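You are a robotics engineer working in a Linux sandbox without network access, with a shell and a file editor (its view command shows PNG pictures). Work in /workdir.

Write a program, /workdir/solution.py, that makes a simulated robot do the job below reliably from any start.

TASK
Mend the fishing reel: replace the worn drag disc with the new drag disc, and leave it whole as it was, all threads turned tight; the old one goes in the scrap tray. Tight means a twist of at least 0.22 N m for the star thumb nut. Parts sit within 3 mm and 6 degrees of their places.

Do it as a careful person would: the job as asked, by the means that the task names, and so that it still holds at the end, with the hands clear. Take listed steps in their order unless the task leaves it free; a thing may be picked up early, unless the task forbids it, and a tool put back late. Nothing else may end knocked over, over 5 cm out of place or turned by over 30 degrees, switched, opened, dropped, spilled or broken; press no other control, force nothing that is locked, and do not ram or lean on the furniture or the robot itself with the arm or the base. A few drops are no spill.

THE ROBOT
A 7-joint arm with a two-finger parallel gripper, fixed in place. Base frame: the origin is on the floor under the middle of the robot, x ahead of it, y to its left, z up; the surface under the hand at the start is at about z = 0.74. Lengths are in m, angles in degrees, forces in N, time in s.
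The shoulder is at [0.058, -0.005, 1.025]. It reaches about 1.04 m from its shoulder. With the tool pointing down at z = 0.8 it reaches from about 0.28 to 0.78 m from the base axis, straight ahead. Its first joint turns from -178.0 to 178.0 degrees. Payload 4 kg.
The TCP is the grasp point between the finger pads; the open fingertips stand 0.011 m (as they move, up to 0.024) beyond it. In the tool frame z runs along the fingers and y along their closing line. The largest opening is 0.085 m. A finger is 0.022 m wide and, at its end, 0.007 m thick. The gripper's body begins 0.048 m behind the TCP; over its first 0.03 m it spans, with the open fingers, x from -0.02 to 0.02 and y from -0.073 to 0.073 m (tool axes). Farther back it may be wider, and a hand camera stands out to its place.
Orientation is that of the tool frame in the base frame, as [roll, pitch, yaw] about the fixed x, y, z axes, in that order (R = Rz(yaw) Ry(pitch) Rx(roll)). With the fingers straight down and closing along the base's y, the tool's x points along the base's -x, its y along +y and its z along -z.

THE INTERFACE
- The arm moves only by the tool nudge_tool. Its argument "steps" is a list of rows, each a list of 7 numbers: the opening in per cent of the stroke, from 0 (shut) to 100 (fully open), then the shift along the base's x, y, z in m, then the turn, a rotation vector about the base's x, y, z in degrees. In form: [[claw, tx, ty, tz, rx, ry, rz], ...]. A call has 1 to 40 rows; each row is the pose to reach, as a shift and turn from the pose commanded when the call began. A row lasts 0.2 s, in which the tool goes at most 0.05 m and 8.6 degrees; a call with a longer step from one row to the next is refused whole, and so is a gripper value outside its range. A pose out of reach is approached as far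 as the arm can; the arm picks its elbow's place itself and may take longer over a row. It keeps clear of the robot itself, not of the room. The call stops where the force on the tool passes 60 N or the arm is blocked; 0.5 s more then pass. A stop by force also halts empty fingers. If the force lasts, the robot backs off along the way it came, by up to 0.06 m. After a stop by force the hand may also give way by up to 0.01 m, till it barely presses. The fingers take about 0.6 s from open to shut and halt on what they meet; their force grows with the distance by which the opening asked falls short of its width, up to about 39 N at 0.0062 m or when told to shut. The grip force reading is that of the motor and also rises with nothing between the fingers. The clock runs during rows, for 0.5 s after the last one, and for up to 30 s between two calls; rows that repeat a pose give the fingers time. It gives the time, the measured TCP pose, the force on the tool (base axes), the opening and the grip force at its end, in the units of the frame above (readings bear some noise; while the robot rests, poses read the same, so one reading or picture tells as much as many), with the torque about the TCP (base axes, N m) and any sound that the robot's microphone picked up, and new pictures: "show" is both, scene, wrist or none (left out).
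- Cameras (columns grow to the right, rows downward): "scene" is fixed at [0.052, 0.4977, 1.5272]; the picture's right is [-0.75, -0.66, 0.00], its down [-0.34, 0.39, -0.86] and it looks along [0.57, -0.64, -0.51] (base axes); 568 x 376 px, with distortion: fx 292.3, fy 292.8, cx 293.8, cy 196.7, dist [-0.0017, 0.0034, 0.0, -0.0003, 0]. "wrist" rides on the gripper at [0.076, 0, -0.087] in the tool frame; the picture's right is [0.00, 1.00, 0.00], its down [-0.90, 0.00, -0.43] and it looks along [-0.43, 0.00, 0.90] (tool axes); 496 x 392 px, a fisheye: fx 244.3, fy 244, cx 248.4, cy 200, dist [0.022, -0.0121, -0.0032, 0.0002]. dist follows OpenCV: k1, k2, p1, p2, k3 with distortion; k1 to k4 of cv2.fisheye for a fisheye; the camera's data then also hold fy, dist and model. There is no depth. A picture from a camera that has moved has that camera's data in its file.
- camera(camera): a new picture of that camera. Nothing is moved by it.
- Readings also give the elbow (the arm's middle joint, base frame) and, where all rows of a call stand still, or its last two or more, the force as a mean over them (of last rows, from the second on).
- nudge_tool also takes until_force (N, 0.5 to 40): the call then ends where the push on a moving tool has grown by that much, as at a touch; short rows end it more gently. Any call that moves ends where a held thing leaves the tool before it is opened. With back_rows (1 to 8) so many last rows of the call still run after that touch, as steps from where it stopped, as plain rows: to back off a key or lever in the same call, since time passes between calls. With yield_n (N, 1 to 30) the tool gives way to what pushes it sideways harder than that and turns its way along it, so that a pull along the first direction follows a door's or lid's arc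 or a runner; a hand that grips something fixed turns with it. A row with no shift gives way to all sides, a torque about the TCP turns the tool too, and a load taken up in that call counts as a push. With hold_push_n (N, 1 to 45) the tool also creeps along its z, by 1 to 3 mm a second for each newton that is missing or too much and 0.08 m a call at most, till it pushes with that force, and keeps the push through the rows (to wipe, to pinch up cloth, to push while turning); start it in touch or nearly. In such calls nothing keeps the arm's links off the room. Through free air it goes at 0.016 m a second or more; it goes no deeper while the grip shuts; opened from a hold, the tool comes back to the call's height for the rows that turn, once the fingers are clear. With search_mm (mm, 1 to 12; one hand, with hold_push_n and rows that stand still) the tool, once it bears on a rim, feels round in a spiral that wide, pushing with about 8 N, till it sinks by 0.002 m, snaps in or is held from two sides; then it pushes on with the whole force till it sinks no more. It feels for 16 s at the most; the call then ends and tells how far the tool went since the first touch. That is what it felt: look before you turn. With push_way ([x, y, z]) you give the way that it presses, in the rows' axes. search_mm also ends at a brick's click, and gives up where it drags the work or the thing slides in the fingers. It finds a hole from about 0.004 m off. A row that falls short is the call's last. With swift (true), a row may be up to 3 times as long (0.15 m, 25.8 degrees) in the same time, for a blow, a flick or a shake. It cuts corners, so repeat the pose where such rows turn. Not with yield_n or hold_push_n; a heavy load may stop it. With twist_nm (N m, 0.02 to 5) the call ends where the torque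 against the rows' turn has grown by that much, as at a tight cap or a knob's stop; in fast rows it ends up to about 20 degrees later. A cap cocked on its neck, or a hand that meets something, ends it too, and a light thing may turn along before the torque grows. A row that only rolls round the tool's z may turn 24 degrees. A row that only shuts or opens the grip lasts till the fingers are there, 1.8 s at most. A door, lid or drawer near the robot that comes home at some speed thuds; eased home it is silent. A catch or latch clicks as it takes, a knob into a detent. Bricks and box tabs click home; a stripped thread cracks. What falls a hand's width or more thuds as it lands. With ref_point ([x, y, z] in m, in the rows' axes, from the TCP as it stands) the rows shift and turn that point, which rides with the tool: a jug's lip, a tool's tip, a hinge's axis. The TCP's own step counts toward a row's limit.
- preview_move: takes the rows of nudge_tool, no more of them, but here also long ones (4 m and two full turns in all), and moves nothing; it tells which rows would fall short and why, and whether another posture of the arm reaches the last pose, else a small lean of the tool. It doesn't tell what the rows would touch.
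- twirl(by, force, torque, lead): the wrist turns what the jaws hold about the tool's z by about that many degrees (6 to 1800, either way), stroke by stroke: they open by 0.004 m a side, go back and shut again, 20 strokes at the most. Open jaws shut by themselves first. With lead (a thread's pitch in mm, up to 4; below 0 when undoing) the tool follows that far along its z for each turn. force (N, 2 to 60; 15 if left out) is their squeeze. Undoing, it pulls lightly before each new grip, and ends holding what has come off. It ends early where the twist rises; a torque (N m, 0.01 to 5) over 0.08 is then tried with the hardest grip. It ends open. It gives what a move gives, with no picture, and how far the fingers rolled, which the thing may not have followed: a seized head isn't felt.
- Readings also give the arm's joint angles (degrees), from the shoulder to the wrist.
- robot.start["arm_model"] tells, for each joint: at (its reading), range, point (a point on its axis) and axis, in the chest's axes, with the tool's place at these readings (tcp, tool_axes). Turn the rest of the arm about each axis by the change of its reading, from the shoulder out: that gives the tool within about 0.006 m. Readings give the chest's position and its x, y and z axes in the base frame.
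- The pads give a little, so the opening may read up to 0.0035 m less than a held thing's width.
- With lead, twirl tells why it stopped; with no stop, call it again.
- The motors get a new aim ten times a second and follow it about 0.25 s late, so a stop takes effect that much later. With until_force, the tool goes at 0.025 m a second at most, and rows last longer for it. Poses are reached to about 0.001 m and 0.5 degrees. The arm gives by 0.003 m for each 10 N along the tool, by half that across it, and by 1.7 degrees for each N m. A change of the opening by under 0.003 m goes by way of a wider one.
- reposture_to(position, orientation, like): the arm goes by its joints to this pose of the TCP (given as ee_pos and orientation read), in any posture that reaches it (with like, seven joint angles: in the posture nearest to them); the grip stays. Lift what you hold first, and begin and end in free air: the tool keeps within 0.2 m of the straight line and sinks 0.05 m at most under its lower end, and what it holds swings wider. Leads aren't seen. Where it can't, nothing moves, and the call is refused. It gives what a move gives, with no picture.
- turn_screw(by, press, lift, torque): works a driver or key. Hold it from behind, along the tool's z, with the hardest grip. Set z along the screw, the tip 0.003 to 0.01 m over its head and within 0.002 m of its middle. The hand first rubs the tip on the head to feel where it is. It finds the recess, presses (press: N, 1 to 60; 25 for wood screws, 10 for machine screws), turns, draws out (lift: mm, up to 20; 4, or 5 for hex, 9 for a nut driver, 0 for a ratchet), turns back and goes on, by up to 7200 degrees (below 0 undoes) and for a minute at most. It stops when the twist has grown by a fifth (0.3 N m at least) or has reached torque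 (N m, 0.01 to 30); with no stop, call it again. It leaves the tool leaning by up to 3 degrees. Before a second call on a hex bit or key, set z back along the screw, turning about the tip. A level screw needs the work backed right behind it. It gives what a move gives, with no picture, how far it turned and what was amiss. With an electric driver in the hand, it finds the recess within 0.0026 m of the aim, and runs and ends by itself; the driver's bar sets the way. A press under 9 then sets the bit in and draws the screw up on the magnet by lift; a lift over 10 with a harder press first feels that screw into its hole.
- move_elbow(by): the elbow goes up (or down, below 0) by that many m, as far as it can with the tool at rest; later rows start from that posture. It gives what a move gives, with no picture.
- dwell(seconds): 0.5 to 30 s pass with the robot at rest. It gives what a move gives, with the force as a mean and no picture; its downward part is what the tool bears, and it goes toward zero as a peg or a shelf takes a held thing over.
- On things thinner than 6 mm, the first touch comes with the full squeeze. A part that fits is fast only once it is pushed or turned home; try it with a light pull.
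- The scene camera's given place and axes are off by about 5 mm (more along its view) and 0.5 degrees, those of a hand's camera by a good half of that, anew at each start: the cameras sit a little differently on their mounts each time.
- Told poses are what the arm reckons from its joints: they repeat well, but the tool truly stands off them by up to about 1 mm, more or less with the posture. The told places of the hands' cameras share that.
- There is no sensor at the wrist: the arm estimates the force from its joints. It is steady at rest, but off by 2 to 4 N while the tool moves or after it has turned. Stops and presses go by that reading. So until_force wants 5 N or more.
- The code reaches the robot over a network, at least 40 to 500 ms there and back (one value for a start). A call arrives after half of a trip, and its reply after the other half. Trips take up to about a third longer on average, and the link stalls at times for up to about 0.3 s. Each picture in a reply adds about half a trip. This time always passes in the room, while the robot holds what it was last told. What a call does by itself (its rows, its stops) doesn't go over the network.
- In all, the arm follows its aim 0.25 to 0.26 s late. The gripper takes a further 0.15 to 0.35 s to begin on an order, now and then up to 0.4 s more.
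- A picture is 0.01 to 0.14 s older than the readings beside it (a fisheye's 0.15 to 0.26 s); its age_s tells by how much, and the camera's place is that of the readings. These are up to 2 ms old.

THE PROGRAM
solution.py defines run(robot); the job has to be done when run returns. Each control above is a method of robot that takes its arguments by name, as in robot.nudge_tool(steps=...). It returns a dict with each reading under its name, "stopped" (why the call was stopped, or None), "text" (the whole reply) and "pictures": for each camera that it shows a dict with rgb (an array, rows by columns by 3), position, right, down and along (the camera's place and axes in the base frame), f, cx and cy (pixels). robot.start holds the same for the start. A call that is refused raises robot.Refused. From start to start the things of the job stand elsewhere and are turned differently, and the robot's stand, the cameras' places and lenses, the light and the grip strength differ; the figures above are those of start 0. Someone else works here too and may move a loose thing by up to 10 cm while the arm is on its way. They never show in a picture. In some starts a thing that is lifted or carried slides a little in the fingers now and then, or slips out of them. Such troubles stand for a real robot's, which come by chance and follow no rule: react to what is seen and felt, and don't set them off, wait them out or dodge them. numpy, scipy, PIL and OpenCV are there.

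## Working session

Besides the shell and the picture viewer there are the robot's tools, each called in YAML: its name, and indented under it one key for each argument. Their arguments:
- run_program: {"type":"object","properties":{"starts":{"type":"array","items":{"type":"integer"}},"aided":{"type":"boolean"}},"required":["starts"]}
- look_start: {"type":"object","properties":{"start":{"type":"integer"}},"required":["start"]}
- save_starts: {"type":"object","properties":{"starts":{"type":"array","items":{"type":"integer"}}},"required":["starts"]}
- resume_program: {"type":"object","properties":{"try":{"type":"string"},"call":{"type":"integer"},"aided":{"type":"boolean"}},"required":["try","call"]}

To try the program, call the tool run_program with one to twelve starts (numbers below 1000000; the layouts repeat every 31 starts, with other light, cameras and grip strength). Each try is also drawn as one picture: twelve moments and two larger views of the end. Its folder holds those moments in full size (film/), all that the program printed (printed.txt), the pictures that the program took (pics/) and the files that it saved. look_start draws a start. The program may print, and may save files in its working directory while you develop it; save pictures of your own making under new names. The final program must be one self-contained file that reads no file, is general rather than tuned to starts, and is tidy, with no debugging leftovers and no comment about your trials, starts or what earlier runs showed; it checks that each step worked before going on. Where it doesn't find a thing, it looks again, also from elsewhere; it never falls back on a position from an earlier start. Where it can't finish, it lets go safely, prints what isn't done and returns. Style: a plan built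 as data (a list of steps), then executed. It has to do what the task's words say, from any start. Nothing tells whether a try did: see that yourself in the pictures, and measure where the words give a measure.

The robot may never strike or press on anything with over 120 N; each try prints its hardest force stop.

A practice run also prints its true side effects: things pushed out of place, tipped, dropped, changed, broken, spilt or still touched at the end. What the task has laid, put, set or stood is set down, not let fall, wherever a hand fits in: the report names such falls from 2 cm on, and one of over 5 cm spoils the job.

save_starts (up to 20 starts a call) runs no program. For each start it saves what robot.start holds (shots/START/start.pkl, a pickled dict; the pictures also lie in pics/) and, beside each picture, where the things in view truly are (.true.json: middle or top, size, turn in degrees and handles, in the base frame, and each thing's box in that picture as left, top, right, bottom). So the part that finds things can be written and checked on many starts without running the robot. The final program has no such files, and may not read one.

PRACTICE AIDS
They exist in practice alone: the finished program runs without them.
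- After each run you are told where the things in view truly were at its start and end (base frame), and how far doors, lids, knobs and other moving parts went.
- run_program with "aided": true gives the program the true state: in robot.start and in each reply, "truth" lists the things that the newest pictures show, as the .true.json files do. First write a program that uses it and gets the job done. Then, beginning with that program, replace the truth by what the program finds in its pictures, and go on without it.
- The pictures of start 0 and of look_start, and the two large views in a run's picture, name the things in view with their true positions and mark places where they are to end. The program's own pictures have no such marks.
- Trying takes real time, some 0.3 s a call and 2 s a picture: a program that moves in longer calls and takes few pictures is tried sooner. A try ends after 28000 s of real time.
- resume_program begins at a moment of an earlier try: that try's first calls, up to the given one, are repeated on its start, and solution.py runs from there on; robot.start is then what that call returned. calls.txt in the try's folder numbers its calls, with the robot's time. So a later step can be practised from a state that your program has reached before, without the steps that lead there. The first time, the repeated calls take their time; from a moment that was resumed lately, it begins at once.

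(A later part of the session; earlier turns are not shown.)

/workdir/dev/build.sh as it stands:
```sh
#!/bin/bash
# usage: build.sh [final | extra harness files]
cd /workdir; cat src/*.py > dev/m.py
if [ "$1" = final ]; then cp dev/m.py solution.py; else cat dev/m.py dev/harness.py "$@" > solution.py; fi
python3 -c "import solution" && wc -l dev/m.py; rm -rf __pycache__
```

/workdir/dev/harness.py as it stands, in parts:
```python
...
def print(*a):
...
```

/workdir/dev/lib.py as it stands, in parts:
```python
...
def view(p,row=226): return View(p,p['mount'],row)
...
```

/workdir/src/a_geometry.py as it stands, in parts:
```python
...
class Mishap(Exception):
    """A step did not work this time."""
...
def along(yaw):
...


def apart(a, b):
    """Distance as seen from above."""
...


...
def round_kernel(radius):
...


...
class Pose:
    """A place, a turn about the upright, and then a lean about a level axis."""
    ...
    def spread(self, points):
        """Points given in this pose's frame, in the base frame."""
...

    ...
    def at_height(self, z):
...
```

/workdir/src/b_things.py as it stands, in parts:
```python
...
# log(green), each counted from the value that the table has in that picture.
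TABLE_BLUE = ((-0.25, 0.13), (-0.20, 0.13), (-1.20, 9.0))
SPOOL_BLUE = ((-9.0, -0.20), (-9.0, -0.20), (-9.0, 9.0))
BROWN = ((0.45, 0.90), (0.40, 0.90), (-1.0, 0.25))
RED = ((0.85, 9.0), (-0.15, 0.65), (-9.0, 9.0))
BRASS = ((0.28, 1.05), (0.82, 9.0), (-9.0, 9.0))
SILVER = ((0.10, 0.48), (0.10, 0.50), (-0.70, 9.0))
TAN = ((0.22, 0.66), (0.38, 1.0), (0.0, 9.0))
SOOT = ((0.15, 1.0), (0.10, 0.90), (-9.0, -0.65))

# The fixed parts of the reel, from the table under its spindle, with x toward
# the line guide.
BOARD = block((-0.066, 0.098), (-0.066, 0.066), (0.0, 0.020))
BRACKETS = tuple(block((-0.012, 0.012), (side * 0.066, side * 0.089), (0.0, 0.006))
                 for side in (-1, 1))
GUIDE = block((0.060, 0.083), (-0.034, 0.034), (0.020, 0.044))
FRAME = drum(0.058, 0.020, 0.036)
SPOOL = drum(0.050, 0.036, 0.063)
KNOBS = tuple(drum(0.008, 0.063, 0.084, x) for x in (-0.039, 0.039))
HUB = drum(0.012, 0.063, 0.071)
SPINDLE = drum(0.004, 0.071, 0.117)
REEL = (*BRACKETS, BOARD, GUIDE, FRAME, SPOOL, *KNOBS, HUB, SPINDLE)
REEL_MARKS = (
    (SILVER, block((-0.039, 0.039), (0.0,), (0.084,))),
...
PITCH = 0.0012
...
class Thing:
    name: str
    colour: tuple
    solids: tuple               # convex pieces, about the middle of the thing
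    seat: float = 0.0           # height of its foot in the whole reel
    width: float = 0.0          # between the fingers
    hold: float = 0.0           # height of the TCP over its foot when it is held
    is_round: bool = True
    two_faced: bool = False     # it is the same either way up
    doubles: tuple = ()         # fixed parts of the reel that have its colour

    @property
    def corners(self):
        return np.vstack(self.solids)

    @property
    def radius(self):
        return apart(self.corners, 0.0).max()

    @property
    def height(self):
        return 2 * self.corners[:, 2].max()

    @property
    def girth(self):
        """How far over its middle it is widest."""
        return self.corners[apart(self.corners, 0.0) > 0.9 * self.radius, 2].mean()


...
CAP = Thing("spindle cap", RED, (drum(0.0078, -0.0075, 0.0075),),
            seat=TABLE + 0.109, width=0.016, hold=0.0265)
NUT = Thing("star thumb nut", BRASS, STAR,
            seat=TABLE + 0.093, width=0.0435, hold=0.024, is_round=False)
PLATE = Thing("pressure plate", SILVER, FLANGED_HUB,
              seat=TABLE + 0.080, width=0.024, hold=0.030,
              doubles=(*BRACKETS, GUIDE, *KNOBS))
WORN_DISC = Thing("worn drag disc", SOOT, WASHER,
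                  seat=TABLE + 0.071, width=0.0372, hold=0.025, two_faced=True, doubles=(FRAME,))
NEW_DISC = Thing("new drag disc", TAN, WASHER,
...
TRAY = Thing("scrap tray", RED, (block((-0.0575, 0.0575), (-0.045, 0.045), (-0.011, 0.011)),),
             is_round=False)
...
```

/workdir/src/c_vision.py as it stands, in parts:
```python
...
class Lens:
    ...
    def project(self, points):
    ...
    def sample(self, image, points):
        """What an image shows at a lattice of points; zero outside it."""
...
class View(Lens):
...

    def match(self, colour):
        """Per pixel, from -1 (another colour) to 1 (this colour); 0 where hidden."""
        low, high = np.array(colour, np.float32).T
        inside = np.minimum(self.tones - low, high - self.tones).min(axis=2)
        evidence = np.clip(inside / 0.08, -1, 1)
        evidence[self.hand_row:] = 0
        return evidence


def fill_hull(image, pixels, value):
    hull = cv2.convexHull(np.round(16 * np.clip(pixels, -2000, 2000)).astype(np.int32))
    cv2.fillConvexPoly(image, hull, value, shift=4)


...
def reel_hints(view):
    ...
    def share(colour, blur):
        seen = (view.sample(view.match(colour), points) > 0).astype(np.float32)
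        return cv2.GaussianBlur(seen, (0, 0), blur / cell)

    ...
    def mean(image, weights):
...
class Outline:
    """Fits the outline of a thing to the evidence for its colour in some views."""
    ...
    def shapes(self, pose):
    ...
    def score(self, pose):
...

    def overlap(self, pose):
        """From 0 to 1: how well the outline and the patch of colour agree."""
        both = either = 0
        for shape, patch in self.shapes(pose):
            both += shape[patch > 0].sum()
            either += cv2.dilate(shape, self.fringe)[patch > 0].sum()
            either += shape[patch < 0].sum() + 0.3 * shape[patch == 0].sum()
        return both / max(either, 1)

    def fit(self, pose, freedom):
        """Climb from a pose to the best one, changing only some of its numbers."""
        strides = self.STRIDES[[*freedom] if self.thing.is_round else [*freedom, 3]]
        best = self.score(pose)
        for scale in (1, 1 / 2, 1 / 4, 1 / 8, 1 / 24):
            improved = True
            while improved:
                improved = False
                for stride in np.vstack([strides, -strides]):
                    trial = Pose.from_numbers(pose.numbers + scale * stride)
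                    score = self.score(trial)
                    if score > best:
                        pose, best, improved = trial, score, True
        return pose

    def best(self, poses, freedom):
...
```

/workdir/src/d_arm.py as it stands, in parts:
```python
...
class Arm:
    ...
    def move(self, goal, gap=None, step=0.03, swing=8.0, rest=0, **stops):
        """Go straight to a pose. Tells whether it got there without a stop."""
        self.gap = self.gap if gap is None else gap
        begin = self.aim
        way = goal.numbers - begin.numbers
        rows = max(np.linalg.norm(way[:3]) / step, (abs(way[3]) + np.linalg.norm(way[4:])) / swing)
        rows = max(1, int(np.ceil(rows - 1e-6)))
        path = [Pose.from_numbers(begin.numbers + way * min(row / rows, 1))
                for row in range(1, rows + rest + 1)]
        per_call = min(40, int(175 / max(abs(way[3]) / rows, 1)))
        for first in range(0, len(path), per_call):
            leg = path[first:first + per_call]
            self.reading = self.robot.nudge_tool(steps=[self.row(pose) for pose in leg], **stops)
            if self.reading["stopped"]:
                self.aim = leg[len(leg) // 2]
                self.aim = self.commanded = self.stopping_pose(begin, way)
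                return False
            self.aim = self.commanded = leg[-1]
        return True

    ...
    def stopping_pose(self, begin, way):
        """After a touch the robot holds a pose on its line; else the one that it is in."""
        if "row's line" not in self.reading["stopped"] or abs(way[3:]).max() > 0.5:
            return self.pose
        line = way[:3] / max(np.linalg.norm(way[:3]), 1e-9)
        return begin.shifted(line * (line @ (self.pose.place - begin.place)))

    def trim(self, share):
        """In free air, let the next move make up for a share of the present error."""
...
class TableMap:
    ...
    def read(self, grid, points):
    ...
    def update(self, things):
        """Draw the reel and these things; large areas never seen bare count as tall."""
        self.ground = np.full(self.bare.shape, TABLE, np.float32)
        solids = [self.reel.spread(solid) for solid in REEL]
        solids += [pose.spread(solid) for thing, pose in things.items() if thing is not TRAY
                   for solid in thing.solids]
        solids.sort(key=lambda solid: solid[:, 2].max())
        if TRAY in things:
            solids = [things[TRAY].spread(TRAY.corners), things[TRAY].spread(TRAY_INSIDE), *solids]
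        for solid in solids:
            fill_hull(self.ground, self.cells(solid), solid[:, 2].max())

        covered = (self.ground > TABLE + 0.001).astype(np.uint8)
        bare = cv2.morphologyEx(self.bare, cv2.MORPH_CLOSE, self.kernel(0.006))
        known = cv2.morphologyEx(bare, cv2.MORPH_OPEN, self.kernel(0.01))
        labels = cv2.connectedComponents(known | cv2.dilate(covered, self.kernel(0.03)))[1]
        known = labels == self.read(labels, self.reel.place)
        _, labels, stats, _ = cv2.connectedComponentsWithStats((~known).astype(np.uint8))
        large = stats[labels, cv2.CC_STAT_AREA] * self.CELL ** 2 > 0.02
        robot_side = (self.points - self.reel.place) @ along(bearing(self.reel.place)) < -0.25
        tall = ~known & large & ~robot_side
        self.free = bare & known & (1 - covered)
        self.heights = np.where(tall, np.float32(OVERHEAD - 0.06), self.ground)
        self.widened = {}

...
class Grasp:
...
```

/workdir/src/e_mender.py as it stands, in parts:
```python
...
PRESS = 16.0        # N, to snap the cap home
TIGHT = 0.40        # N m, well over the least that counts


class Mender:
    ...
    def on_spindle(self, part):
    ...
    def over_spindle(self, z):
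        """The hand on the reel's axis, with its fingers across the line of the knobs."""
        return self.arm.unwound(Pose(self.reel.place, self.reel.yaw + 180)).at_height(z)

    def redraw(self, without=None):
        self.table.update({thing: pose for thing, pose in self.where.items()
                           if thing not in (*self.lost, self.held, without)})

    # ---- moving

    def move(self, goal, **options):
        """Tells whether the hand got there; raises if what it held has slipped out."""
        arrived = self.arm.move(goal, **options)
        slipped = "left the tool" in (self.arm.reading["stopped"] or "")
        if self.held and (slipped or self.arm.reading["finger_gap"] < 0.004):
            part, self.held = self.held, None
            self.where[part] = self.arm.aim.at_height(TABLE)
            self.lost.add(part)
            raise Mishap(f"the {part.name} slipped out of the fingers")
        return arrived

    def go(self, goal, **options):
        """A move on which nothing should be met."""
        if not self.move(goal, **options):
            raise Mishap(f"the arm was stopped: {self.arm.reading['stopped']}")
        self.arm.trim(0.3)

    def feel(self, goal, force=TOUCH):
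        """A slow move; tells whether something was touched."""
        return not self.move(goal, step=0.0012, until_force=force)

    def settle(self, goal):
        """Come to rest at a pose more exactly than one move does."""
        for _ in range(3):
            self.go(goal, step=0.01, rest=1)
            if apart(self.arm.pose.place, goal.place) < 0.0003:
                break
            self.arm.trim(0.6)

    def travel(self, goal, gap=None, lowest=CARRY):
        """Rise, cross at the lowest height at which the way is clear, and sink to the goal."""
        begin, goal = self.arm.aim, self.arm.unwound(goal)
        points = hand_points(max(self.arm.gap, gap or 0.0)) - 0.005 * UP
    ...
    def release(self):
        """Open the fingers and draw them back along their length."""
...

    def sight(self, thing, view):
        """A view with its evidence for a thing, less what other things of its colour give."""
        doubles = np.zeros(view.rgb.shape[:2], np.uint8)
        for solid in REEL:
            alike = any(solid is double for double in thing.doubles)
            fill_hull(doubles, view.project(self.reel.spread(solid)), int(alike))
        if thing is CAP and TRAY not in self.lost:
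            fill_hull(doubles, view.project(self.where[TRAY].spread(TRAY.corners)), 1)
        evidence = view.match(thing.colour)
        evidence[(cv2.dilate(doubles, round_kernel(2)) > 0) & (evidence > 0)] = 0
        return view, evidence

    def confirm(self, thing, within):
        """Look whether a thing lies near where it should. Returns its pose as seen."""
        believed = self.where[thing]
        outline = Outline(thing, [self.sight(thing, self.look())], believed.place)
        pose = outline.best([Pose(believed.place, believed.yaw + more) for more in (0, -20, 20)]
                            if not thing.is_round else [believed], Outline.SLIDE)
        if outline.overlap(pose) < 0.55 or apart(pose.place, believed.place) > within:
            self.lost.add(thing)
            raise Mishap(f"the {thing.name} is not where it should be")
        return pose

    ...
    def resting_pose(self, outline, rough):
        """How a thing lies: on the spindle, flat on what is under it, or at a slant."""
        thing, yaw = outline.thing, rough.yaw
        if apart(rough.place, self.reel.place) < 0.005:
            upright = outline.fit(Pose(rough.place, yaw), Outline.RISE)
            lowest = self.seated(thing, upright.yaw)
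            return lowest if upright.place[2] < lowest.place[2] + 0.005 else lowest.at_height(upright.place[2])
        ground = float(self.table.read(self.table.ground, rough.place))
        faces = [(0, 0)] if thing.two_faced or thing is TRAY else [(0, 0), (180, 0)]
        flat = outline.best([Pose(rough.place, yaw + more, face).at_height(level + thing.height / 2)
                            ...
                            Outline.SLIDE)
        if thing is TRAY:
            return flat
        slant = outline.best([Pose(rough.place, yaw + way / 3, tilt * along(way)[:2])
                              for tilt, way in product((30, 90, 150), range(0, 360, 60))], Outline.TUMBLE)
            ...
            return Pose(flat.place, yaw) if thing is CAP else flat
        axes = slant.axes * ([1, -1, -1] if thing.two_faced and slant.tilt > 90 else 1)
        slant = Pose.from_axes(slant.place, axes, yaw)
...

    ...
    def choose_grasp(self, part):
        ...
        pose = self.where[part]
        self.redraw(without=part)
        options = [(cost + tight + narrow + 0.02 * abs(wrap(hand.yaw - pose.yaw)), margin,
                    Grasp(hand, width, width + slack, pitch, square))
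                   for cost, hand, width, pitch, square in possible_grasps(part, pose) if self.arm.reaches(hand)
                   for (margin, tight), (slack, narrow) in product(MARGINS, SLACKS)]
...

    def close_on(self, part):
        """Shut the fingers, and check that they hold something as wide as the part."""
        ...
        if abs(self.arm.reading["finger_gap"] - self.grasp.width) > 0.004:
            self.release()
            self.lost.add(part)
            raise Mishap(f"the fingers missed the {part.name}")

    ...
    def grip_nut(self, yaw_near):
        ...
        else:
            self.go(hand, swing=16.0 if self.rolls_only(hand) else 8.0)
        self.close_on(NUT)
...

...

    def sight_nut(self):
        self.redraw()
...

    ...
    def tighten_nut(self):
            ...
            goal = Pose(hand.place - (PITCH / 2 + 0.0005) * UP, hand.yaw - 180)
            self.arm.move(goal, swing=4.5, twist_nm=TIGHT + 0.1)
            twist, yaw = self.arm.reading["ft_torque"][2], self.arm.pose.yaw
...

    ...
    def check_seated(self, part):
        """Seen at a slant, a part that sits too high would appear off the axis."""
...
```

```bash
cd /workdir; cat > dev/ed.py <<'E'
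def sub(f,a,b,n=1):
    f='/workdir/src/'+{'a':'a_geometry.py','b':'b_things.py','c':'c_vision.py','d':'d_arm.py','e':'e_mender.py'}[f]
    s=open(f).read(); assert s.count(a)>=1,('missing',a); assert n==0 or s.count(a)==n,('many',a); open(f,'w').write(s.replace(a,b))
def between(f,a,b,new):
    f='/workdir/src/'+{'a':'a_geometry.py','b':'b_things.py','c':'c_vision.py','d':'d_arm.py','e':'e_mender.py'}[f]
    s=open(f).read(); i=s.index(a); j=s.index(b,i+1); open(f,'w').write(s[:i]+new+s[j:])
E
cd dev; python3 - <<'E'
from ed import *
between('b','TABLE_BLUE =','# The fixed parts','''TABLE_BLUE = ((-0.25, 0.13), (-0.20, 0.13), (-1.20, 9.0))
SPOOL_BLUE = ((-9.0, -0.20), (-9.0, -0.20), (-9.0, 9.0))
BROWN = ((0.45, 0.95), (0.42, 0.95), (-0.75, 0.25))
RED = ((0.78, 9.0), (-0.15, 0.72), (-9.0, 9.0))
BRASS = ((0.28, 1.05), (0.82, 9.0), (-9.0, 9.0))
SILVER = ((0.10, 0.50), (0.10, 0.52), (-0.60, 9.0))
TAN = ((0.22, 0.80), (0.38, 1.05), (0.0, 9.0))
SOOT = ((0.12, 0.80), (0.10, 0.85), (-9.0, -0.35))

''')
between('b','REEL = (','REEL_MARKS','''REEL = ((BRACKETS, SILVER), ((BOARD,), BROWN), ((FRAME,), SOOT), ((GUIDE,), SILVER),
        ((SPOOL,), SPOOL_BLUE), ((*KNOBS, HUB, SPINDLE), SILVER))
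''')
sub('b','    doubles: tuple = ()         # fixed parts of the reel that have its colour\n','')
sub('b',''', hold=0.030,
              doubles=(*BRACKETS, GUIDE, *KNOBS))''',', hold=0.030)')
sub('b',', doubles=(FRAME,))',')')
between('c','    def match(','def fill_hull','''    def match(self, colour):
        """Per pixel: 1 for this colour, 0.3 for its hue alone, -1 for others, 0 if hidden."""
        low, high = np.array(colour, np.float32).T
        inside = np.minimum(self.tones - low, high - self.tones) / 0.08
        evidence = np.clip(inside, np.float32([-1, -1, 0.3]), 1).min(axis=2)
        evidence[self.hand_row:] = 0
        return evidence


''')
sub('c',"(view.sample(view.match(colour), points) > 0)","(view.sample(view.match(colour), points) > 0.35)")
between('c','    def overlap(','    def fit(','''    def overlap(self, pose):
        """From 0 to 1: how well the outline and the patch of colour agree."""
        both = either = sure = 0
        for shape, patch in self.shapes(pose):
            both += shape[patch > 0].sum()
            sure += shape[patch > 0.4].sum()
            either += (shape * np.clip(-3 * patch, 0.4, 1))[patch <= 0].sum()
            either += (cv2.dilate(shape, self.fringe) - shape)[patch > 0.4].sum()
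        return min(both, 2 * sure) / max(both + either, 1)

''')
sub('d',"solids = [self.reel.spread(solid) for solid in REEL]","solids = [self.reel.spread(solid) for group, _ in REEL for solid in group]")
sub('d','''            if self.reading["stopped"]:''','''            if self.reading["stopped"] or "out of reach" in self.reading["text"]:''')
sub('d','''not in self.reading["stopped"] or''','''not in self.reading["text"] or''')
between('e','    def sight(','    def confirm','''    def sight(self, thing, view):
        """A view with its evidence for a thing, less what the known things explain as well."""
        known = [(self.reel, *group) for group in REEL]
        known += [(pose, other.solids, other.colour) for other, pose in self.others(thing).items()]
        known.sort(key=lambda entry: entry[0].spread(np.vstack(entry[1]))[:, 2].mean()
                   - 0.01 * (entry[1] is TRAY.solids))
        evidence = view.match(thing.colour)
        explained = np.full_like(evidence, -1)
        for pose, solids, colour in known:
            cover = np.zeros(evidence.shape, np.uint8)
            for solid in solids:
                fill_hull(cover, view.project(pose.spread(solid)), 1)
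            match = cv2.dilate(view.match(colour), round_kernel(1))
            explained[cover > 0] = -1
            explained = np.maximum(explained, np.where(cv2.dilate(cover, round_kernel(3)), match, -1))
        evidence[(evidence > 0) & (explained > evidence - 0.1)] = -0.1
        return view, evidence

''')
between('e','    def redraw','    # ---- moving','''    def others(self, but=None):
        """The things that lie or sit in known places."""
        return {thing: pose for thing, pose in self.where.items()
                if thing not in (*self.lost, self.held, but)}

    def redraw(self, without=None):
        self.table.update(self.others(without))

''')
sub('e','''        slipped = "left the tool" in (self.arm.reading["stopped"] or "")''','''        slipped = "left the tool" in self.arm.reading["text"]''')
between('e','''        if not self.move(goal, **options):
            raise Mishap(f"the arm was''','    def feel','''        for _ in range(3):
            if not self.move(goal, **options):
                break
            if np.linalg.norm(self.arm.pose.place - goal.place) < 0.004:
                return self.arm.trim(0.3)
            self.arm.trim(1.0)
        raise Mishap(f"the arm did not arrive ({self.arm.reading['stopped'] or 'out of reach'})")

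''')
sub('e',"if outline.overlap(pose) < 0.55 or","if outline.overlap(pose) < 0.45 or")
between('e','''        slant = outline.best([Pose(rough.place, yaw + way / 3''','        axes = slant.axes','''        near = apart(self.table.points, rough.place) < thing.radius + 0.004
        if np.ptp(self.table.ground[near]) > 0.002:
            slant = outline.best([Pose(rough.place, yaw + way / 3, tilt * along(way)[:2])
                                  for tilt, way in product((30, 90, 150), range(0, 360, 60))], Outline.TUMBLE)
        else:
            slant = outline.best([Pose(rough.place, way, 90 * along(way)[:2]).at_height(ground + thing.radius)
                                  for way in range(0, 360, 10)], Outline.SLIDE)
        if outline.score(flat) > 0.93 * outline.score(slant) or abs(slant.tilt - 90) > 83:
            return Pose(flat.place, yaw) if thing is CAP else flat
''')
sub('e','''        self.redraw(without=part)
''','''        self.redraw(without=part)
        if self.on_spindle(part):
            return Grasp(self.over_spindle(self.foot(part) + part.hold), part.width, part.width + 0.016)
''')
between('e','            self.go(hand, swing=16.0','    def sight_nut','''            self.go(hand)
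        self.close_on(NUT)
        return hand

''')
between('e','            self.arm.move(goal, swing=4.5','''        self.release()
        raise Mishap("the nut did not become''','''            twists = []
            if not self.arm.move(goal, swing=4.5, twist_nm=0.5):
                for _ in range(3):
                    self.arm.move(Pose(self.arm.aim.place, self.arm.aim.yaw - 3))
                    twists.append(self.arm.reading["ft_torque"][2])
            yaw, gap = self.arm.pose.yaw, self.arm.reading["finger_gap"]
            self.arm.move(self.arm.aim, gap=self.grasp.opening)
            foot = max(self.foot(NUT) - PITCH * (hand.yaw - yaw) / 360, NUT.seat)
            self.where[NUT] = Pose(hand.place, yaw).at_height(foot + NUT.height / 2)
            if twists:
                felt = np.mean(twists) - self.arm.reading["ft_torque"][2]
                sprung = (yaw - self.arm.pose.yaw) / WRIST_GIVE
                print("TWIST", twists, round(felt, 2), round(sprung, 2), gap, foot)
                if (felt + sprung) / 2 > TIGHT or gap > NUT.width + 0.001:
                    self.release()
                    return self.check_seated(NUT)
''')
sub('e','''well over the least that counts
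''','''well over the least that counts
WRIST_GIVE = 1.7    # degrees for each N m
''')
E
cd ..; dev/build.sh; grep "settle\|feel" runs/014_start3/log.txt | cut -c1-130 | tail -22
```

```text
1213 dev/m.py
219 pick_up>settle [0.1519, 0.4317, 0.786] [-180.0, 0.0, 90.0] F [-1.4, 1.8, -1.1] T -0.27 g 0.054 j -6 6 
227 put_on>settle [0.1807, 0.6107, 0.8864] [180.0, -0.1, 90.0] F [-0.2, -0.3, -1.5] T -0.14 g 0.036 j -6 9 
228 put_on>settle [0.1808, 0.6098, 0.8858] [180.0, -0.1, 90.0] F [0.2, 0.6, -0.6] T -0.1 g 0.036 j -6 9 
229 put_on>settle [0.1808, 0.6098, 0.8856] [180.0, 0.0, 90.0] F [0.1, 0.9, -0.6] T -0.08 g 0.036 j -6 9 
230 put_on>feel [0.1803, 0.6103, 0.8388] [180.0, 0.0, 90.0] F [-0.1, -2.4, 0.2] T -0.04 g 0.036 j -6 8 
231 put_on>feel [0.1803, 0.6104, 0.8357] [180.0, 0.0, 90.0] F [0.2, -0.7, -0.8] T 0.08 g 0.036 j -6 8 ['stopped in row 7: the forc
243 pick_up>settle [0.2078, 0.4865, 0.79] [180.0, 0.1, 90.1] F [0.5, 0.6, -1.1] T 0.09 g 0.0404 j -7 12 
244 pick_up>settle [0.2077, 0.4874, 0.7901] [-180.0, 0.2, 89.6] F [0.0, 1.2, -0.6] T 0.1 g 0.0404 j -7 11 
245 pick_up>settle [0.207, 0.4868, 0.7899] [-179.9, -0.1, 89.9] F [-0.9, 1.8, 0.0] T 0.24 g 0.0404 j -7 11 
253 put_on>settle [0.1808, 0.6101, 0.8905] [-179.9, -0.1, 90.0] F [1.1, 0.0, 1.3] T 0.07 g 0.024 j -7 8 
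254 put_on>feel [0.1808, 0.61, 0.8501] [-179.9, -0.1, 90.0] F [-1.0, -1.2, 1.1] T 0.09 g 0.024 j -7 8 ['stopped in row 38: the for
266 pick_up>settle [0.0155, 0.5665, 0.7838] [180.0, -0.3, 179.5] F [-7.0, 2.1, -1.3] T 0.07 g 0.0592 j -25 68 
274 put_on>settle [0.1807, 0.6104, 0.8852] [-179.9, 0.0, 89.9] F [3.6, -3.4, 3.0] T 0.0 g 0.0436 j -7 8 
275 put_on>settle [0.1806, 0.6103, 0.8853] [-179.9, 0.1, 89.9] F [3.3, -3.1, 3.2] T 0.0 g 0.0436 j -7 8 
276 put_on>feel [0.1802, 0.6105, 0.865] [180.0, 0.0, 90.0] F [3.5, 2.0, -1.4] T -0.1 g 0.0436 j -5 9 ['stopped in row 18: the forc
496 pick_up>settle [0.0635, 0.4873, 0.7869] [179.9, 0.0, 90.0] F [2.7, -2.7, 3.6] T -0.08 g 0.0324 j -10 -9 
497 pick_up>settle [0.0637, 0.4883, 0.7868] [-179.6, 0.0, 90.0] F [2.5, -1.5, 3.1] T -0.07 g 0.0324 j -11 -8 
498 pick_up>settle [0.0622, 0.4872, 0.7867] [179.9, 0.0, 90.0] F [3.5, -2.5, 4.0] T 0.04 g 0.0324 j -10 -9 
506 put_on>settle [0.1806, 0.6102, 0.8877] [-179.8, 0.0, 90.0] F [-1.8, -0.2, -2.3] T 0.05 g 0.016 j -12 6 
507 put_on>feel [0.1809, 0.6098, 0.876] [-179.8, 0.0, 90.0] F [0.3, 2.0, 1.6] T -0.03 g 0.016 j -12 6 ['stopped in row 14: the for
508 put_on>feel [0.1802, 0.6102, 0.8749] [-180.0, -0.3, 90.0] F [-0.2, -0.8, -0.1] T -0.01 g 0.016 j -12 6 ['heard: snap', 'stoppe
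514 press_cap>feel [0.1809, 0.6105, 0.8876] [179.9, -0.5, 90.0] F [-1.0, -0.8, 11.2] T -0.02 g 0.0 j -12 6 
```

run_program:
  starts: [4,7,11,13,14,16,17,21]
  aided: true

```text
start 4: the program ran to its end; ended at 914 s after 445 calls; force stops 0; side effects: none; picture: runs/017_start4/film.png
truly, at the start (base frame, m): reel spool middle [0.61, -0.18, 0.799], turned -90.0 degrees; new drag disc middle [0.398, -0.216, 0.744], turned 124.0 degrees; pressure plate middle [0.61, -0.18, 0.826], turned -90.0 degrees; star thumb nut middle [0.61, -0.18, 0.839], turned -90.0 degrees; spindle cap middle [0.61, -0.18, 0.856], turned -90.0 degrees; worn drag disc middle [0.61, -0.18, 0.815], turned -90.0 degrees; reel scrap top [0.625, -0.418, 0.744], turned -110.0 degrees; coil pin middle [0.565, 0.255, 0.768], turned -90.0 degrees; mosquito coil middle [0.645, 0.255, 0.778], turned -90.0 degrees; coil rest middle [0.61, 0.255, 0.761], turned -90.0 degrees
truly, at the end (base frame, m): reel spool middle [0.61, -0.18, 0.799], turned -90.0 degrees; pressure plate middle [0.609, -0.18, 0.826], turned -86.0 degrees; star thumb nut middle [0.61, -0.18, 0.839], turned -37.0 degrees; spindle cap middle [0.61, -0.18, 0.856], turned -134.0 degrees; worn drag disc middle [0.62, -0.405, 0.748], turned -90.0 degrees; reel scrap top [0.625, -0.418, 0.744], turned -110.0 degrees; scrap tray middle [0.625, -0.418, 0.751], turned -110.0 degrees; reel leaflet middle [0.932, -0.273, 0.873], turned -88.0 degrees
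Trouble in the step 'put the pressure plate back': the pressure plate slipped out of the fingers
TWIST [0.39, 0.5, 0.82] 0.45 0.53 0.0435 0.833
Trouble in the step 'put the spindle cap back and press it home': the spindle cap slipped out of the fingers
The reel is mended, and the worn disc lies in the scrap tray.
cpu 20 calls 445 clock 913.6

start 7: the program ran to its end; ended at 211 s after 116 calls; force stops 0; side effects: none; picture: runs/017_start7/film.png
truly, at the start (base frame, m): reel spool middle [0.629, 0.375, 0.799], turned -45.0 degrees; new drag disc middle [0.487, 0.453, 0.744], turned 65.0 degrees; pressure plate middle [0.629, 0.375, 0.826], turned -45.0 degrees; star thumb nut middle [0.629, 0.375, 0.839], turned -45.0 degrees; spindle cap middle [0.629, 0.375, 0.856], turned -45.0 degrees; worn drag disc middle [0.629, 0.375, 0.815], turned -45.0 degrees; reel scrap top [0.686, 0.165, 0.744], turned -50.0 degrees; scrap tray middle [0.686, 0.165, 0.751], turned -50.0 degrees
truly, at the end (base frame, m): reel spool middle [0.629, 0.375, 0.799], turned -45.0 degrees; new drag disc middle [0.487, 0.453, 0.744], turned 65.0 degrees; pressure plate middle [0.629, 0.375, 0.826], turned -45.0 degrees; star thumb nut middle [0.629, 0.375, 0.839], turned -45.0 degrees; spindle cap middle [0.629, 0.375, 0.856], turned -45.0 degrees; worn drag disc middle [0.629, 0.375, 0.815], turned -45.0 degrees; reel scrap top [0.686, 0.165, 0.744], turned -50.0 degrees; scrap tray middle [0.686, 0.165, 0.751], turned -50.0 degrees
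Trouble in the step 'measure the reel': the arm did not arrive (out of reach)
Trouble in the step 'measure the reel': the arm did not arrive (out of reach)
Trouble in the step 'measure the reel': the arm did not arrive (out of reach)
Trouble in the step 'measure the reel': the arm did not arrive (out of reach)
Trouble in the step 'measure the reel': the arm did not arrive (out of reach)
Trouble in the step 'measure the reel': the arm did not arrive (out of reach)
Trouble in the step 'measure the reel': the arm did not arrive (out of reach)
Trouble in the step 'measure the reel': the arm did not arrive (out of reach)
Not done: measure the reel; find the scrap tray; find the new drag disc; pull the spindle cap off and set it aside; unscrew the star thumb nut and set it aside; lift the pressure plate off and set it aside; lay the worn drag disc in the scrap tray; put the new drag disc on; put the pressure plate back; put the star thumb nut back and turn it tight; put the spindle cap back and press it home; take the hand away
cpu 4 calls 116 clock 211.3

start 11: the program ran to its end; ended at 824 s after 433 calls; force stops 0; side effects: none; picture: runs/017_start11/film.png
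truly, at the start (base frame, m): reel spool middle [0.18, 0.61, 0.799], turned 0.0 degrees; new drag disc middle [0.16, 0.524, 0.744], turned -57.0 degrees; pressure plate middle [0.18, 0.61, 0.826], turned 0.0 degrees; star thumb nut middle [0.18, 0.61, 0.839], turned 0.0 degrees; spindle cap middle [0.18, 0.61, 0.856], turned 0.0 degrees; worn drag disc middle [0.18, 0.61, 0.815], turned 0.0 degrees; reel scrap top [0.349, 0.48, 0.744], turned 13.0 degrees; scrap tray middle [0.349, 0.48, 0.751], turned 13.0 degrees
truly, at the end (base frame, m): reel spool middle [0.18, 0.61, 0.799], turned 0.0 degrees; new drag disc middle [0.18, 0.61, 0.815], turned 124.0 degrees; pressure plate middle [0.179, 0.61, 0.826], turned -1.0 degrees; star thumb nut middle [0.18, 0.61, 0.839], turned 52.0 degrees; spindle cap middle [0.18, 0.61, 0.856], turned 0.0 degrees; worn drag disc middle [0.35, 0.482, 0.748], turned 0.0 degrees; reel scrap top [0.349, 0.48, 0.744], turned 13.0 degrees; reel leaflet middle [0.267, 0.866, 0.873], turned -9.0 degrees; scrap tray middle [0.349, 0.48, 0.751], turned 13.0 degrees
TWIST [0.41, 0.77, 0.78] 0.58 0.71 0.0436 0.833
The reel is mended, and the worn disc lies in the scrap tray.
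cpu 16 calls 433 clock 823.9

start 13: the program ran to its end; ended at 1614 s after 835 calls; force stops 0; side effects: none; picture: runs/017_start13/film.png
truly, at the start (base frame, m): reel spool middle [0.56, -0.03, 0.799], turned -90.0 degrees; new drag disc middle [0.581, 0.135, 0.744], turned 148.0 degrees; pressure plate middle [0.56, -0.03, 0.826], turned -90.0 degrees; star thumb nut middle [0.56, -0.03, 0.839], turned -90.0 degrees; spindle cap middle [0.56, -0.03, 0.856], turned -90.0 degrees; worn drag disc middle [0.56, -0.03, 0.815], turned -90.0 degrees; reel scrap top [0.456, -0.239, 0.744], turned -72.0 degrees; scrap tray middle [0.456, -0.239, 0.751], turned -72.0 degrees
truly, at the end (base frame, m): reel spool middle [0.56, -0.03, 0.799], turned -90.0 degrees; new drag disc middle [0.56, -0.03, 0.815], turned 145.0 degrees; pressure plate middle [0.56, -0.03, 0.826], turned -79.0 degrees; star thumb nut middle [0.56, -0.03, 0.839], turned -27.0 degrees; spindle cap middle [0.42, -0.03, 0.748], turned 0.0 degrees; worn drag disc middle [0.456, -0.239, 0.748], turned -73.0 degrees; reel scrap top [0.456, -0.239, 0.744], turned -72.0 degrees; scrap tray middle [0.456, -0.239, 0.751], turned -72.0 degrees
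Trouble in the step 'unscrew the star thumb nut and set it aside': the star thumb nut slipped out of the fingers
Trouble in the step 'put the new drag disc on': the fingers missed the new drag disc
TWIST [0.52, 0.63, 0.59] 0.43 0.47 0.0432 0.833
Trouble in the step 'put the spindle cap back and press it home': the spindle cap did not go on the spindle
Trouble in the step 'put the spindle cap back and press it home': the spindle cap did not go on the spindle
Trouble in the step 'put the spindle cap back and press it home': the spindle cap did not go on the spindle
Trouble in the step 'put the spindle cap back and press it home': the spindle cap did not go on the spindle
Trouble in the step 'put the spindle cap back and press it home': the spindle cap did not go on the spindle
Trouble in the step 'put the spindle cap back and press it home': the spindle cap did not go on the spindle
Trouble in the step 'put the spindle cap back and press it home': the spindle cap did not go on the spindle
Trouble in the step 'put the spindle cap back and press it home': the spindle cap did not go on the spindle
Not done: put the spindle cap back and press it home; take the hand away
cpu 32 calls 835 clock 1614.0

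start 14: the program ran to its end; ended at 952 s after 433 calls; force stops 0; side effects: none; picture: runs/017_start14/film.png
truly, at the start (base frame, m): reel spool middle [0.558, 0.375, 0.799], turned -45.0 degrees; new drag disc middle [0.376, 0.468, 0.744], turned 4.0 degrees; pressure plate middle [0.558, 0.375, 0.826], turned -45.0 degrees; star thumb nut middle [0.558, 0.375, 0.839], turned -45.0 degrees; spindle cap middle [0.558, 0.375, 0.856], turned -45.0 degrees; worn drag disc middle [0.558, 0.375, 0.815], turned -45.0 degrees; reel scrap top [0.574, 0.175, 0.744], turned -71.0 degrees; scrap tray middle [0.574, 0.175, 0.751], turned -71.0 degrees
truly, at the end (base frame, m): reel spool middle [0.558, 0.375, 0.799], turned -45.0 degrees; new drag disc middle [0.559, 0.375, 0.815], turned 7.0 degrees; pressure plate middle [0.559, 0.375, 0.826], turned -45.0 degrees; star thumb nut middle [0.558, 0.375, 0.839], turned 8.0 degrees; spindle cap middle [0.558, 0.375, 0.856], turned -44.0 degrees; worn drag disc middle [0.577, 0.177, 0.748], turned -42.0 degrees; reel scrap top [0.574, 0.175, 0.744], turned -71.0 degrees; scrap tray middle [0.574, 0.175, 0.751], turned -71.0 degrees; reel leaflet middle [0.822, 0.523, 0.873], turned -27.0 degrees
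TWIST [0.47, 0.53, 0.67] 0.52 0.76 0.0433 0.833
The reel is mended, and the worn disc lies in the scrap tray.
cpu 18 calls 433 clock 952.1

start 16: the program ran to its end; ended at 771 s after 409 calls; force stops 0; side effects: none; picture: runs/017_start16/film.png
truly, at the start (base frame, m): reel spool middle [0.523, 0.41, 0.799], turned -45.0 degrees; new drag disc middle [0.461, 0.546, 0.744], turned -34.0 degrees; pressure plate middle [0.523, 0.41, 0.826], turned -45.0 degrees; star thumb nut middle [0.523, 0.41, 0.839], turned -45.0 degrees; spindle cap middle [0.523, 0.41, 0.856], turned -45.0 degrees; worn drag disc middle [0.523, 0.41, 0.815], turned -45.0 degrees; reel scrap top [0.505, 0.225, 0.744], turned -28.0 degrees
truly, at the end (base frame, m): reel spool middle [0.523, 0.41, 0.799], turned -45.0 degrees; new drag disc middle [0.524, 0.411, 0.815], turned -33.0 degrees; pressure plate middle [0.523, 0.411, 0.826], turned -45.0 degrees; star thumb nut middle [0.523, 0.41, 0.839], turned 14.0 degrees; spindle cap middle [0.523, 0.41, 0.856], turned -45.0 degrees; worn drag disc middle [0.507, 0.227, 0.748], turned -45.0 degrees; reel scrap top [0.505, 0.225, 0.744], turned -28.0 degrees; scrap tray middle [0.505, 0.225, 0.751], turned -28.0 degrees; reel leaflet middle [0.707, 0.641, 0.873], turned -62.0 degrees
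TWIST [0.49, 0.62, 0.65] 0.47 0.65 0.0435 0.833
The reel is mended, and the worn disc lies in the scrap tray.
cpu 16 calls 409 clock 771.2

start 17: the program ran to its end; ended at 811 s after 384 calls; force stops 0; side effects: none; picture: runs/017_start17/film.png
truly, at the start (base frame, m): reel spool middle [0.71, -0.13, 0.799], turned -90.0 degrees; new drag disc middle [0.637, 0.0, 0.744], turned -151.0 degrees; pressure plate middle [0.71, -0.13, 0.826], turned -90.0 degrees; star thumb nut middle [0.71, -0.13, 0.839], turned -90.0 degrees; spindle cap middle [0.71, -0.13, 0.856], turned -90.0 degrees; reel scrap top [0.577, -0.201, 0.744], turned -66.0 degrees
truly, at the end (base frame, m): reel spool middle [0.71, -0.13, 0.799], turned -90.0 degrees; pressure plate middle [0.71, -0.13, 0.826], turned -90.0 degrees; star thumb nut middle [0.71, -0.13, 0.839], turned -43.0 degrees; spindle cap middle [0.71, -0.13, 0.856], turned -90.0 degrees; worn drag disc middle [0.578, -0.201, 0.748], turned -90.0 degrees; reel scrap top [0.577, -0.201, 0.744], turned -66.0 degrees; scrap tray middle [0.577, -0.201, 0.751], turned -66.0 degrees; reel leaflet middle [0.95, -0.128, 0.873], turned -73.0 degrees
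TWIST [0.57, 0.5, 0.45] 0.84 0.71 0.0444 0.833
The reel is mended, and the worn disc lies in the scrap tray.
cpu 13 calls 384 clock 810.7

start 21: the program ran to its end; ended at 893 s after 387 calls; force stops 0; side effects: none; picture: runs/017_start21/film.png
truly, at the start (base frame, m): reel spool middle [0.594, 0.339, 0.799], turned -45.0 degrees; new drag disc middle [0.417, 0.29, 0.744], turned -8.0 degrees; pressure plate middle [0.594, 0.339, 0.826], turned -45.0 degrees; star thumb nut middle [0.594, 0.339, 0.839], turned -45.0 degrees; spindle cap middle [0.594, 0.339, 0.856], turned -45.0 degrees; worn drag disc middle [0.594, 0.339, 0.815], turned -45.0 degrees; reel scrap top [0.563, 0.178, 0.744], turned -70.0 degrees; coil pin middle [0.255, 0.615, 0.768], turned -45.0 degrees
truly, at the end (base frame, m): reel spool middle [0.594, 0.339, 0.799], turned -45.0 degrees; pressure plate middle [0.595, 0.34, 0.826], turned -45.0 degrees; star thumb nut middle [0.594, 0.339, 0.839], turned 9.0 degrees; spindle cap middle [0.594, 0.339, 0.856], turned -45.0 degrees; worn drag disc middle [0.565, 0.179, 0.748], turned -45.0 degrees; reel scrap top [0.563, 0.178, 0.744], turned -70.0 degrees; scrap tray middle [0.563, 0.178, 0.751], turned -70.0 degrees; reel leaflet middle [0.836, 0.443, 0.873], turned -49.0 degrees
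TWIST [0.47, 0.35, 0.4] 0.5 0.76 0.0432 0.833
The reel is mended, and the worn disc lies in the scrap tray.
cpu 14 calls 387 clock 892.8
```

```bash
cd /workdir; ls; wc -l src/*; cat src/a_geometry.py src/b_things.py
```

```text
dev
pics
runs
shots
solution.py
src
start0
  112 src/a_geometry.py
   88 src/b_things.py
  209 src/c_vision.py
  202 src/d_arm.py
  602 src/e_mender.py
 1213 total
"""Mend the fishing reel: replace its worn drag disc with the new one.

The job is the list PLAN at the end of this file. Every step checks its own
result, and is tried again from what is then seen and felt if that check fails.
Lengths are in metres and angles in degrees, in the base frame.
"""
from contextlib import suppress
from dataclasses import dataclass, replace
from functools import cache
from itertools import product

import cv2
import numpy as np
from scipy.optimize import least_squares
from scipy.spatial.transform import Rotation

TABLE = 0.74        # height of the table top
CARRY = 0.895       # TCP height at which a held part clears the reel
OVERHEAD = 1.08     # TCP height at which the hand clears all on the table
UP = np.array([0.0, 0.0, 1.0])


class Mishap(Exception):
    """A step did not work this time."""


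# ---------------------------------------------------------------- geometry

def wrap(angle, period=360.0):
    return (angle + period / 2) % period - period / 2


def bearing(vector):
    return np.degrees(np.arctan2(vector[1], vector[0]))


def along(yaw):
    return np.array([np.cos(np.radians(yaw)), np.sin(np.radians(yaw)), 0.0])


def apart(a, b):
    """Distance as seen from above."""
    return np.linalg.norm((np.asarray(a) - b)[..., :2], axis=-1)


def turn(x, y, z):
    """The matrix of a rotation vector."""
    return cv2.Rodrigues(np.radians([x, y, z]))[0]


def lattice(centre, z, half, cell):
    """A level square of points: x grows along a row and y from row to row."""
    steps = np.arange(-round(half / cell), round(half / cell) + 1) * cell
    x, y = np.meshgrid(centre[0] + steps, centre[1] + steps)
    return np.dstack([x, y, np.full_like(x, z)])


def round_kernel(radius):
    size = 2 * round(radius) + 1
    return cv2.getStructuringElement(cv2.MORPH_ELLIPSE, (size, size))


def drum(radius, foot, top, x=0.0, sides=20):
    """The corners of an upright cylinder."""
    return np.array([radius * along(360 * k / sides) + [x, 0, z]
                     for k in range(sides) for z in (foot, top)])


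def block(xs, ys, zs):
    """The points of a box, from the values that x, y and z take."""
    return np.array(list(product(xs, ys, zs)))


class Pose:
    """A place, a turn about the upright, and then a lean about a level axis."""

    def __init__(self, place, yaw=0.0, lean=(0.0, 0.0)):
        self.place = np.array(place, float)
        self.yaw = float(yaw)
        self.lean = np.array(lean, float)
        self.axes = turn(*self.lean, 0.0) @ turn(0.0, 0.0, self.yaw)

    @classmethod
    def from_numbers(cls, numbers):
        return cls(numbers[:3], numbers[3], numbers[4:])

    @classmethod
    def from_axes(cls, place, axes, yaw_near):
        tilt = np.degrees(np.arccos(np.clip(axes[2, 2], -1, 1)))
        lean = tilt * along(bearing(axes[:, 2]) + 90)
        yaw = bearing(turn(*-lean) @ axes[:, 0])
        return cls(place, yaw_near + wrap(yaw - yaw_near), lean[:2])

    @property
    def numbers(self):
        return np.array([*self.place, self.yaw, *self.lean])

    @property
    def tilt(self):
        return abs(wrap(np.linalg.norm(self.lean)))

    def spread(self, points):
        """Points given in this pose's frame, in the base frame."""
        return np.asarray(points) @ self.axes.T + self.place

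    def shifted(self, by):
        return Pose(self.place + by, self.yaw, self.lean)

    def at_height(self, z):
        return self.shifted((z - self.place[2]) * UP)


# -------------------------------------------------------------- the things

# A colour is a range of log(red / green), of log(green / blue) and of
# log(green), each counted from the value that the table has in that picture.
TABLE_BLUE = ((-0.25, 0.13), (-0.20, 0.13), (-1.20, 9.0))
SPOOL_BLUE = ((-9.0, -0.20), (-9.0, -0.20), (-9.0, 9.0))
BROWN = ((0.45, 0.95), (0.42, 0.95), (-0.75, 0.25))
RED = ((0.78, 9.0), (-0.15, 0.72), (-9.0, 9.0))
BRASS = ((0.28, 1.05), (0.82, 9.0), (-9.0, 9.0))
SILVER = ((0.10, 0.50), (0.10, 0.52), (-0.60, 9.0))
TAN = ((0.22, 0.80), (0.38, 1.05), (0.0, 9.0))
SOOT = ((0.12, 0.80), (0.10, 0.85), (-9.0, -0.35))

# The fixed parts of the reel, from the table under its spindle, with x toward
# the line guide.
BOARD = block((-0.066, 0.098), (-0.066, 0.066), (0.0, 0.020))
BRACKETS = tuple(block((-0.012, 0.012), (side * 0.066, side * 0.089), (0.0, 0.006))
                 for side in (-1, 1))
GUIDE = block((0.060, 0.083), (-0.034, 0.034), (0.020, 0.044))
FRAME = drum(0.058, 0.020, 0.036)
SPOOL = drum(0.050, 0.036, 0.063)
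KNOBS = tuple(drum(0.008, 0.063, 0.084, x) for x in (-0.039, 0.039))
HUB = drum(0.012, 0.063, 0.071)
SPINDLE = drum(0.004, 0.071, 0.117)
REEL = ((BRACKETS, SILVER), ((BOARD,), BROWN), ((FRAME,), SOOT), ((GUIDE,), SILVER),
        ((SPOOL,), SPOOL_BLUE), ((*KNOBS, HUB, SPINDLE), SILVER))
REEL_MARKS = (
    (SILVER, block((-0.039, 0.039), (0.0,), (0.084,))),
    (SPOOL_BLUE, block((-0.017, 0.017), (-0.040, 0.040), (0.063,))),
    (BROWN, block((-0.057, 0.065, 0.088), (-0.056, 0.056), (0.020,))),
)
DOTS = np.array([0.036 * along(a) + 0.063 * UP for a in (-135, -90, -45, 45, 90, 135)])
DOT_RADIUS = 0.0048
SPOOL_TOP = TABLE + 0.063
THREAD_START = TABLE + 0.100    # the nut's foot before it has caught the thread
PITCH = 0.0012
TRAY_FLOOR = TABLE + 0.004


@dataclass(frozen=True, eq=False)
class Thing:
    name: str
    colour: tuple
    solids: tuple               # convex pieces, about the middle of the thing
    seat: float = 0.0           # height of its foot in the whole reel
    width: float = 0.0          # between the fingers
    hold: float = 0.0           # height of the TCP over its foot when it is held
    is_round: bool = True
    two_faced: bool = False     # it is the same either way up

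    @property
    def corners(self):
        return np.vstack(self.solids)

    @property
    def radius(self):
        return apart(self.corners, 0.0).max()

    @property
    def height(self):
        return 2 * self.corners[:, 2].max()

    @property
    def girth(self):
        """How far over its middle it is widest."""
        return self.corners[apart(self.corners, 0.0) > 0.9 * self.radius, 2].mean()


WASHER = (drum(0.0185, -0.0045, 0.0045),)
FLANGED_HUB = (drum(0.0185, -0.0065, -0.0025), drum(0.0118, -0.0025, 0.0065))
STAR = (drum(0.010, -0.006, 0.006),
        *(block((-0.023, 0.023), (-0.0027, 0.0027), (-0.002, 0.006)) @ turn(0.0, 0.0, angle)
          for angle in (0.0, 60.0, 120.0)))
CAP = Thing("spindle cap", RED, (drum(0.0078, -0.0075, 0.0075),),
            seat=TABLE + 0.109, width=0.016, hold=0.0265)
NUT = Thing("star thumb nut", BRASS, STAR,
            seat=TABLE + 0.093, width=0.0435, hold=0.024, is_round=False)
PLATE = Thing("pressure plate", SILVER, FLANGED_HUB,
              seat=TABLE + 0.080, width=0.024, hold=0.030)
WORN_DISC = Thing("worn drag disc", SOOT, WASHER,
                  seat=TABLE + 0.071, width=0.0372, hold=0.025, two_faced=True)
NEW_DISC = Thing("new drag disc", TAN, WASHER,
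                 seat=TABLE + 0.071, width=0.0372, hold=0.025, two_faced=True)
TRAY = Thing("scrap tray", RED, (block((-0.0575, 0.0575), (-0.045, 0.045), (-0.011, 0.011)),),
             is_round=False)
TRAY_INSIDE = block((-0.053, 0.053), (-0.0405, 0.0405), (-0.007,))
```

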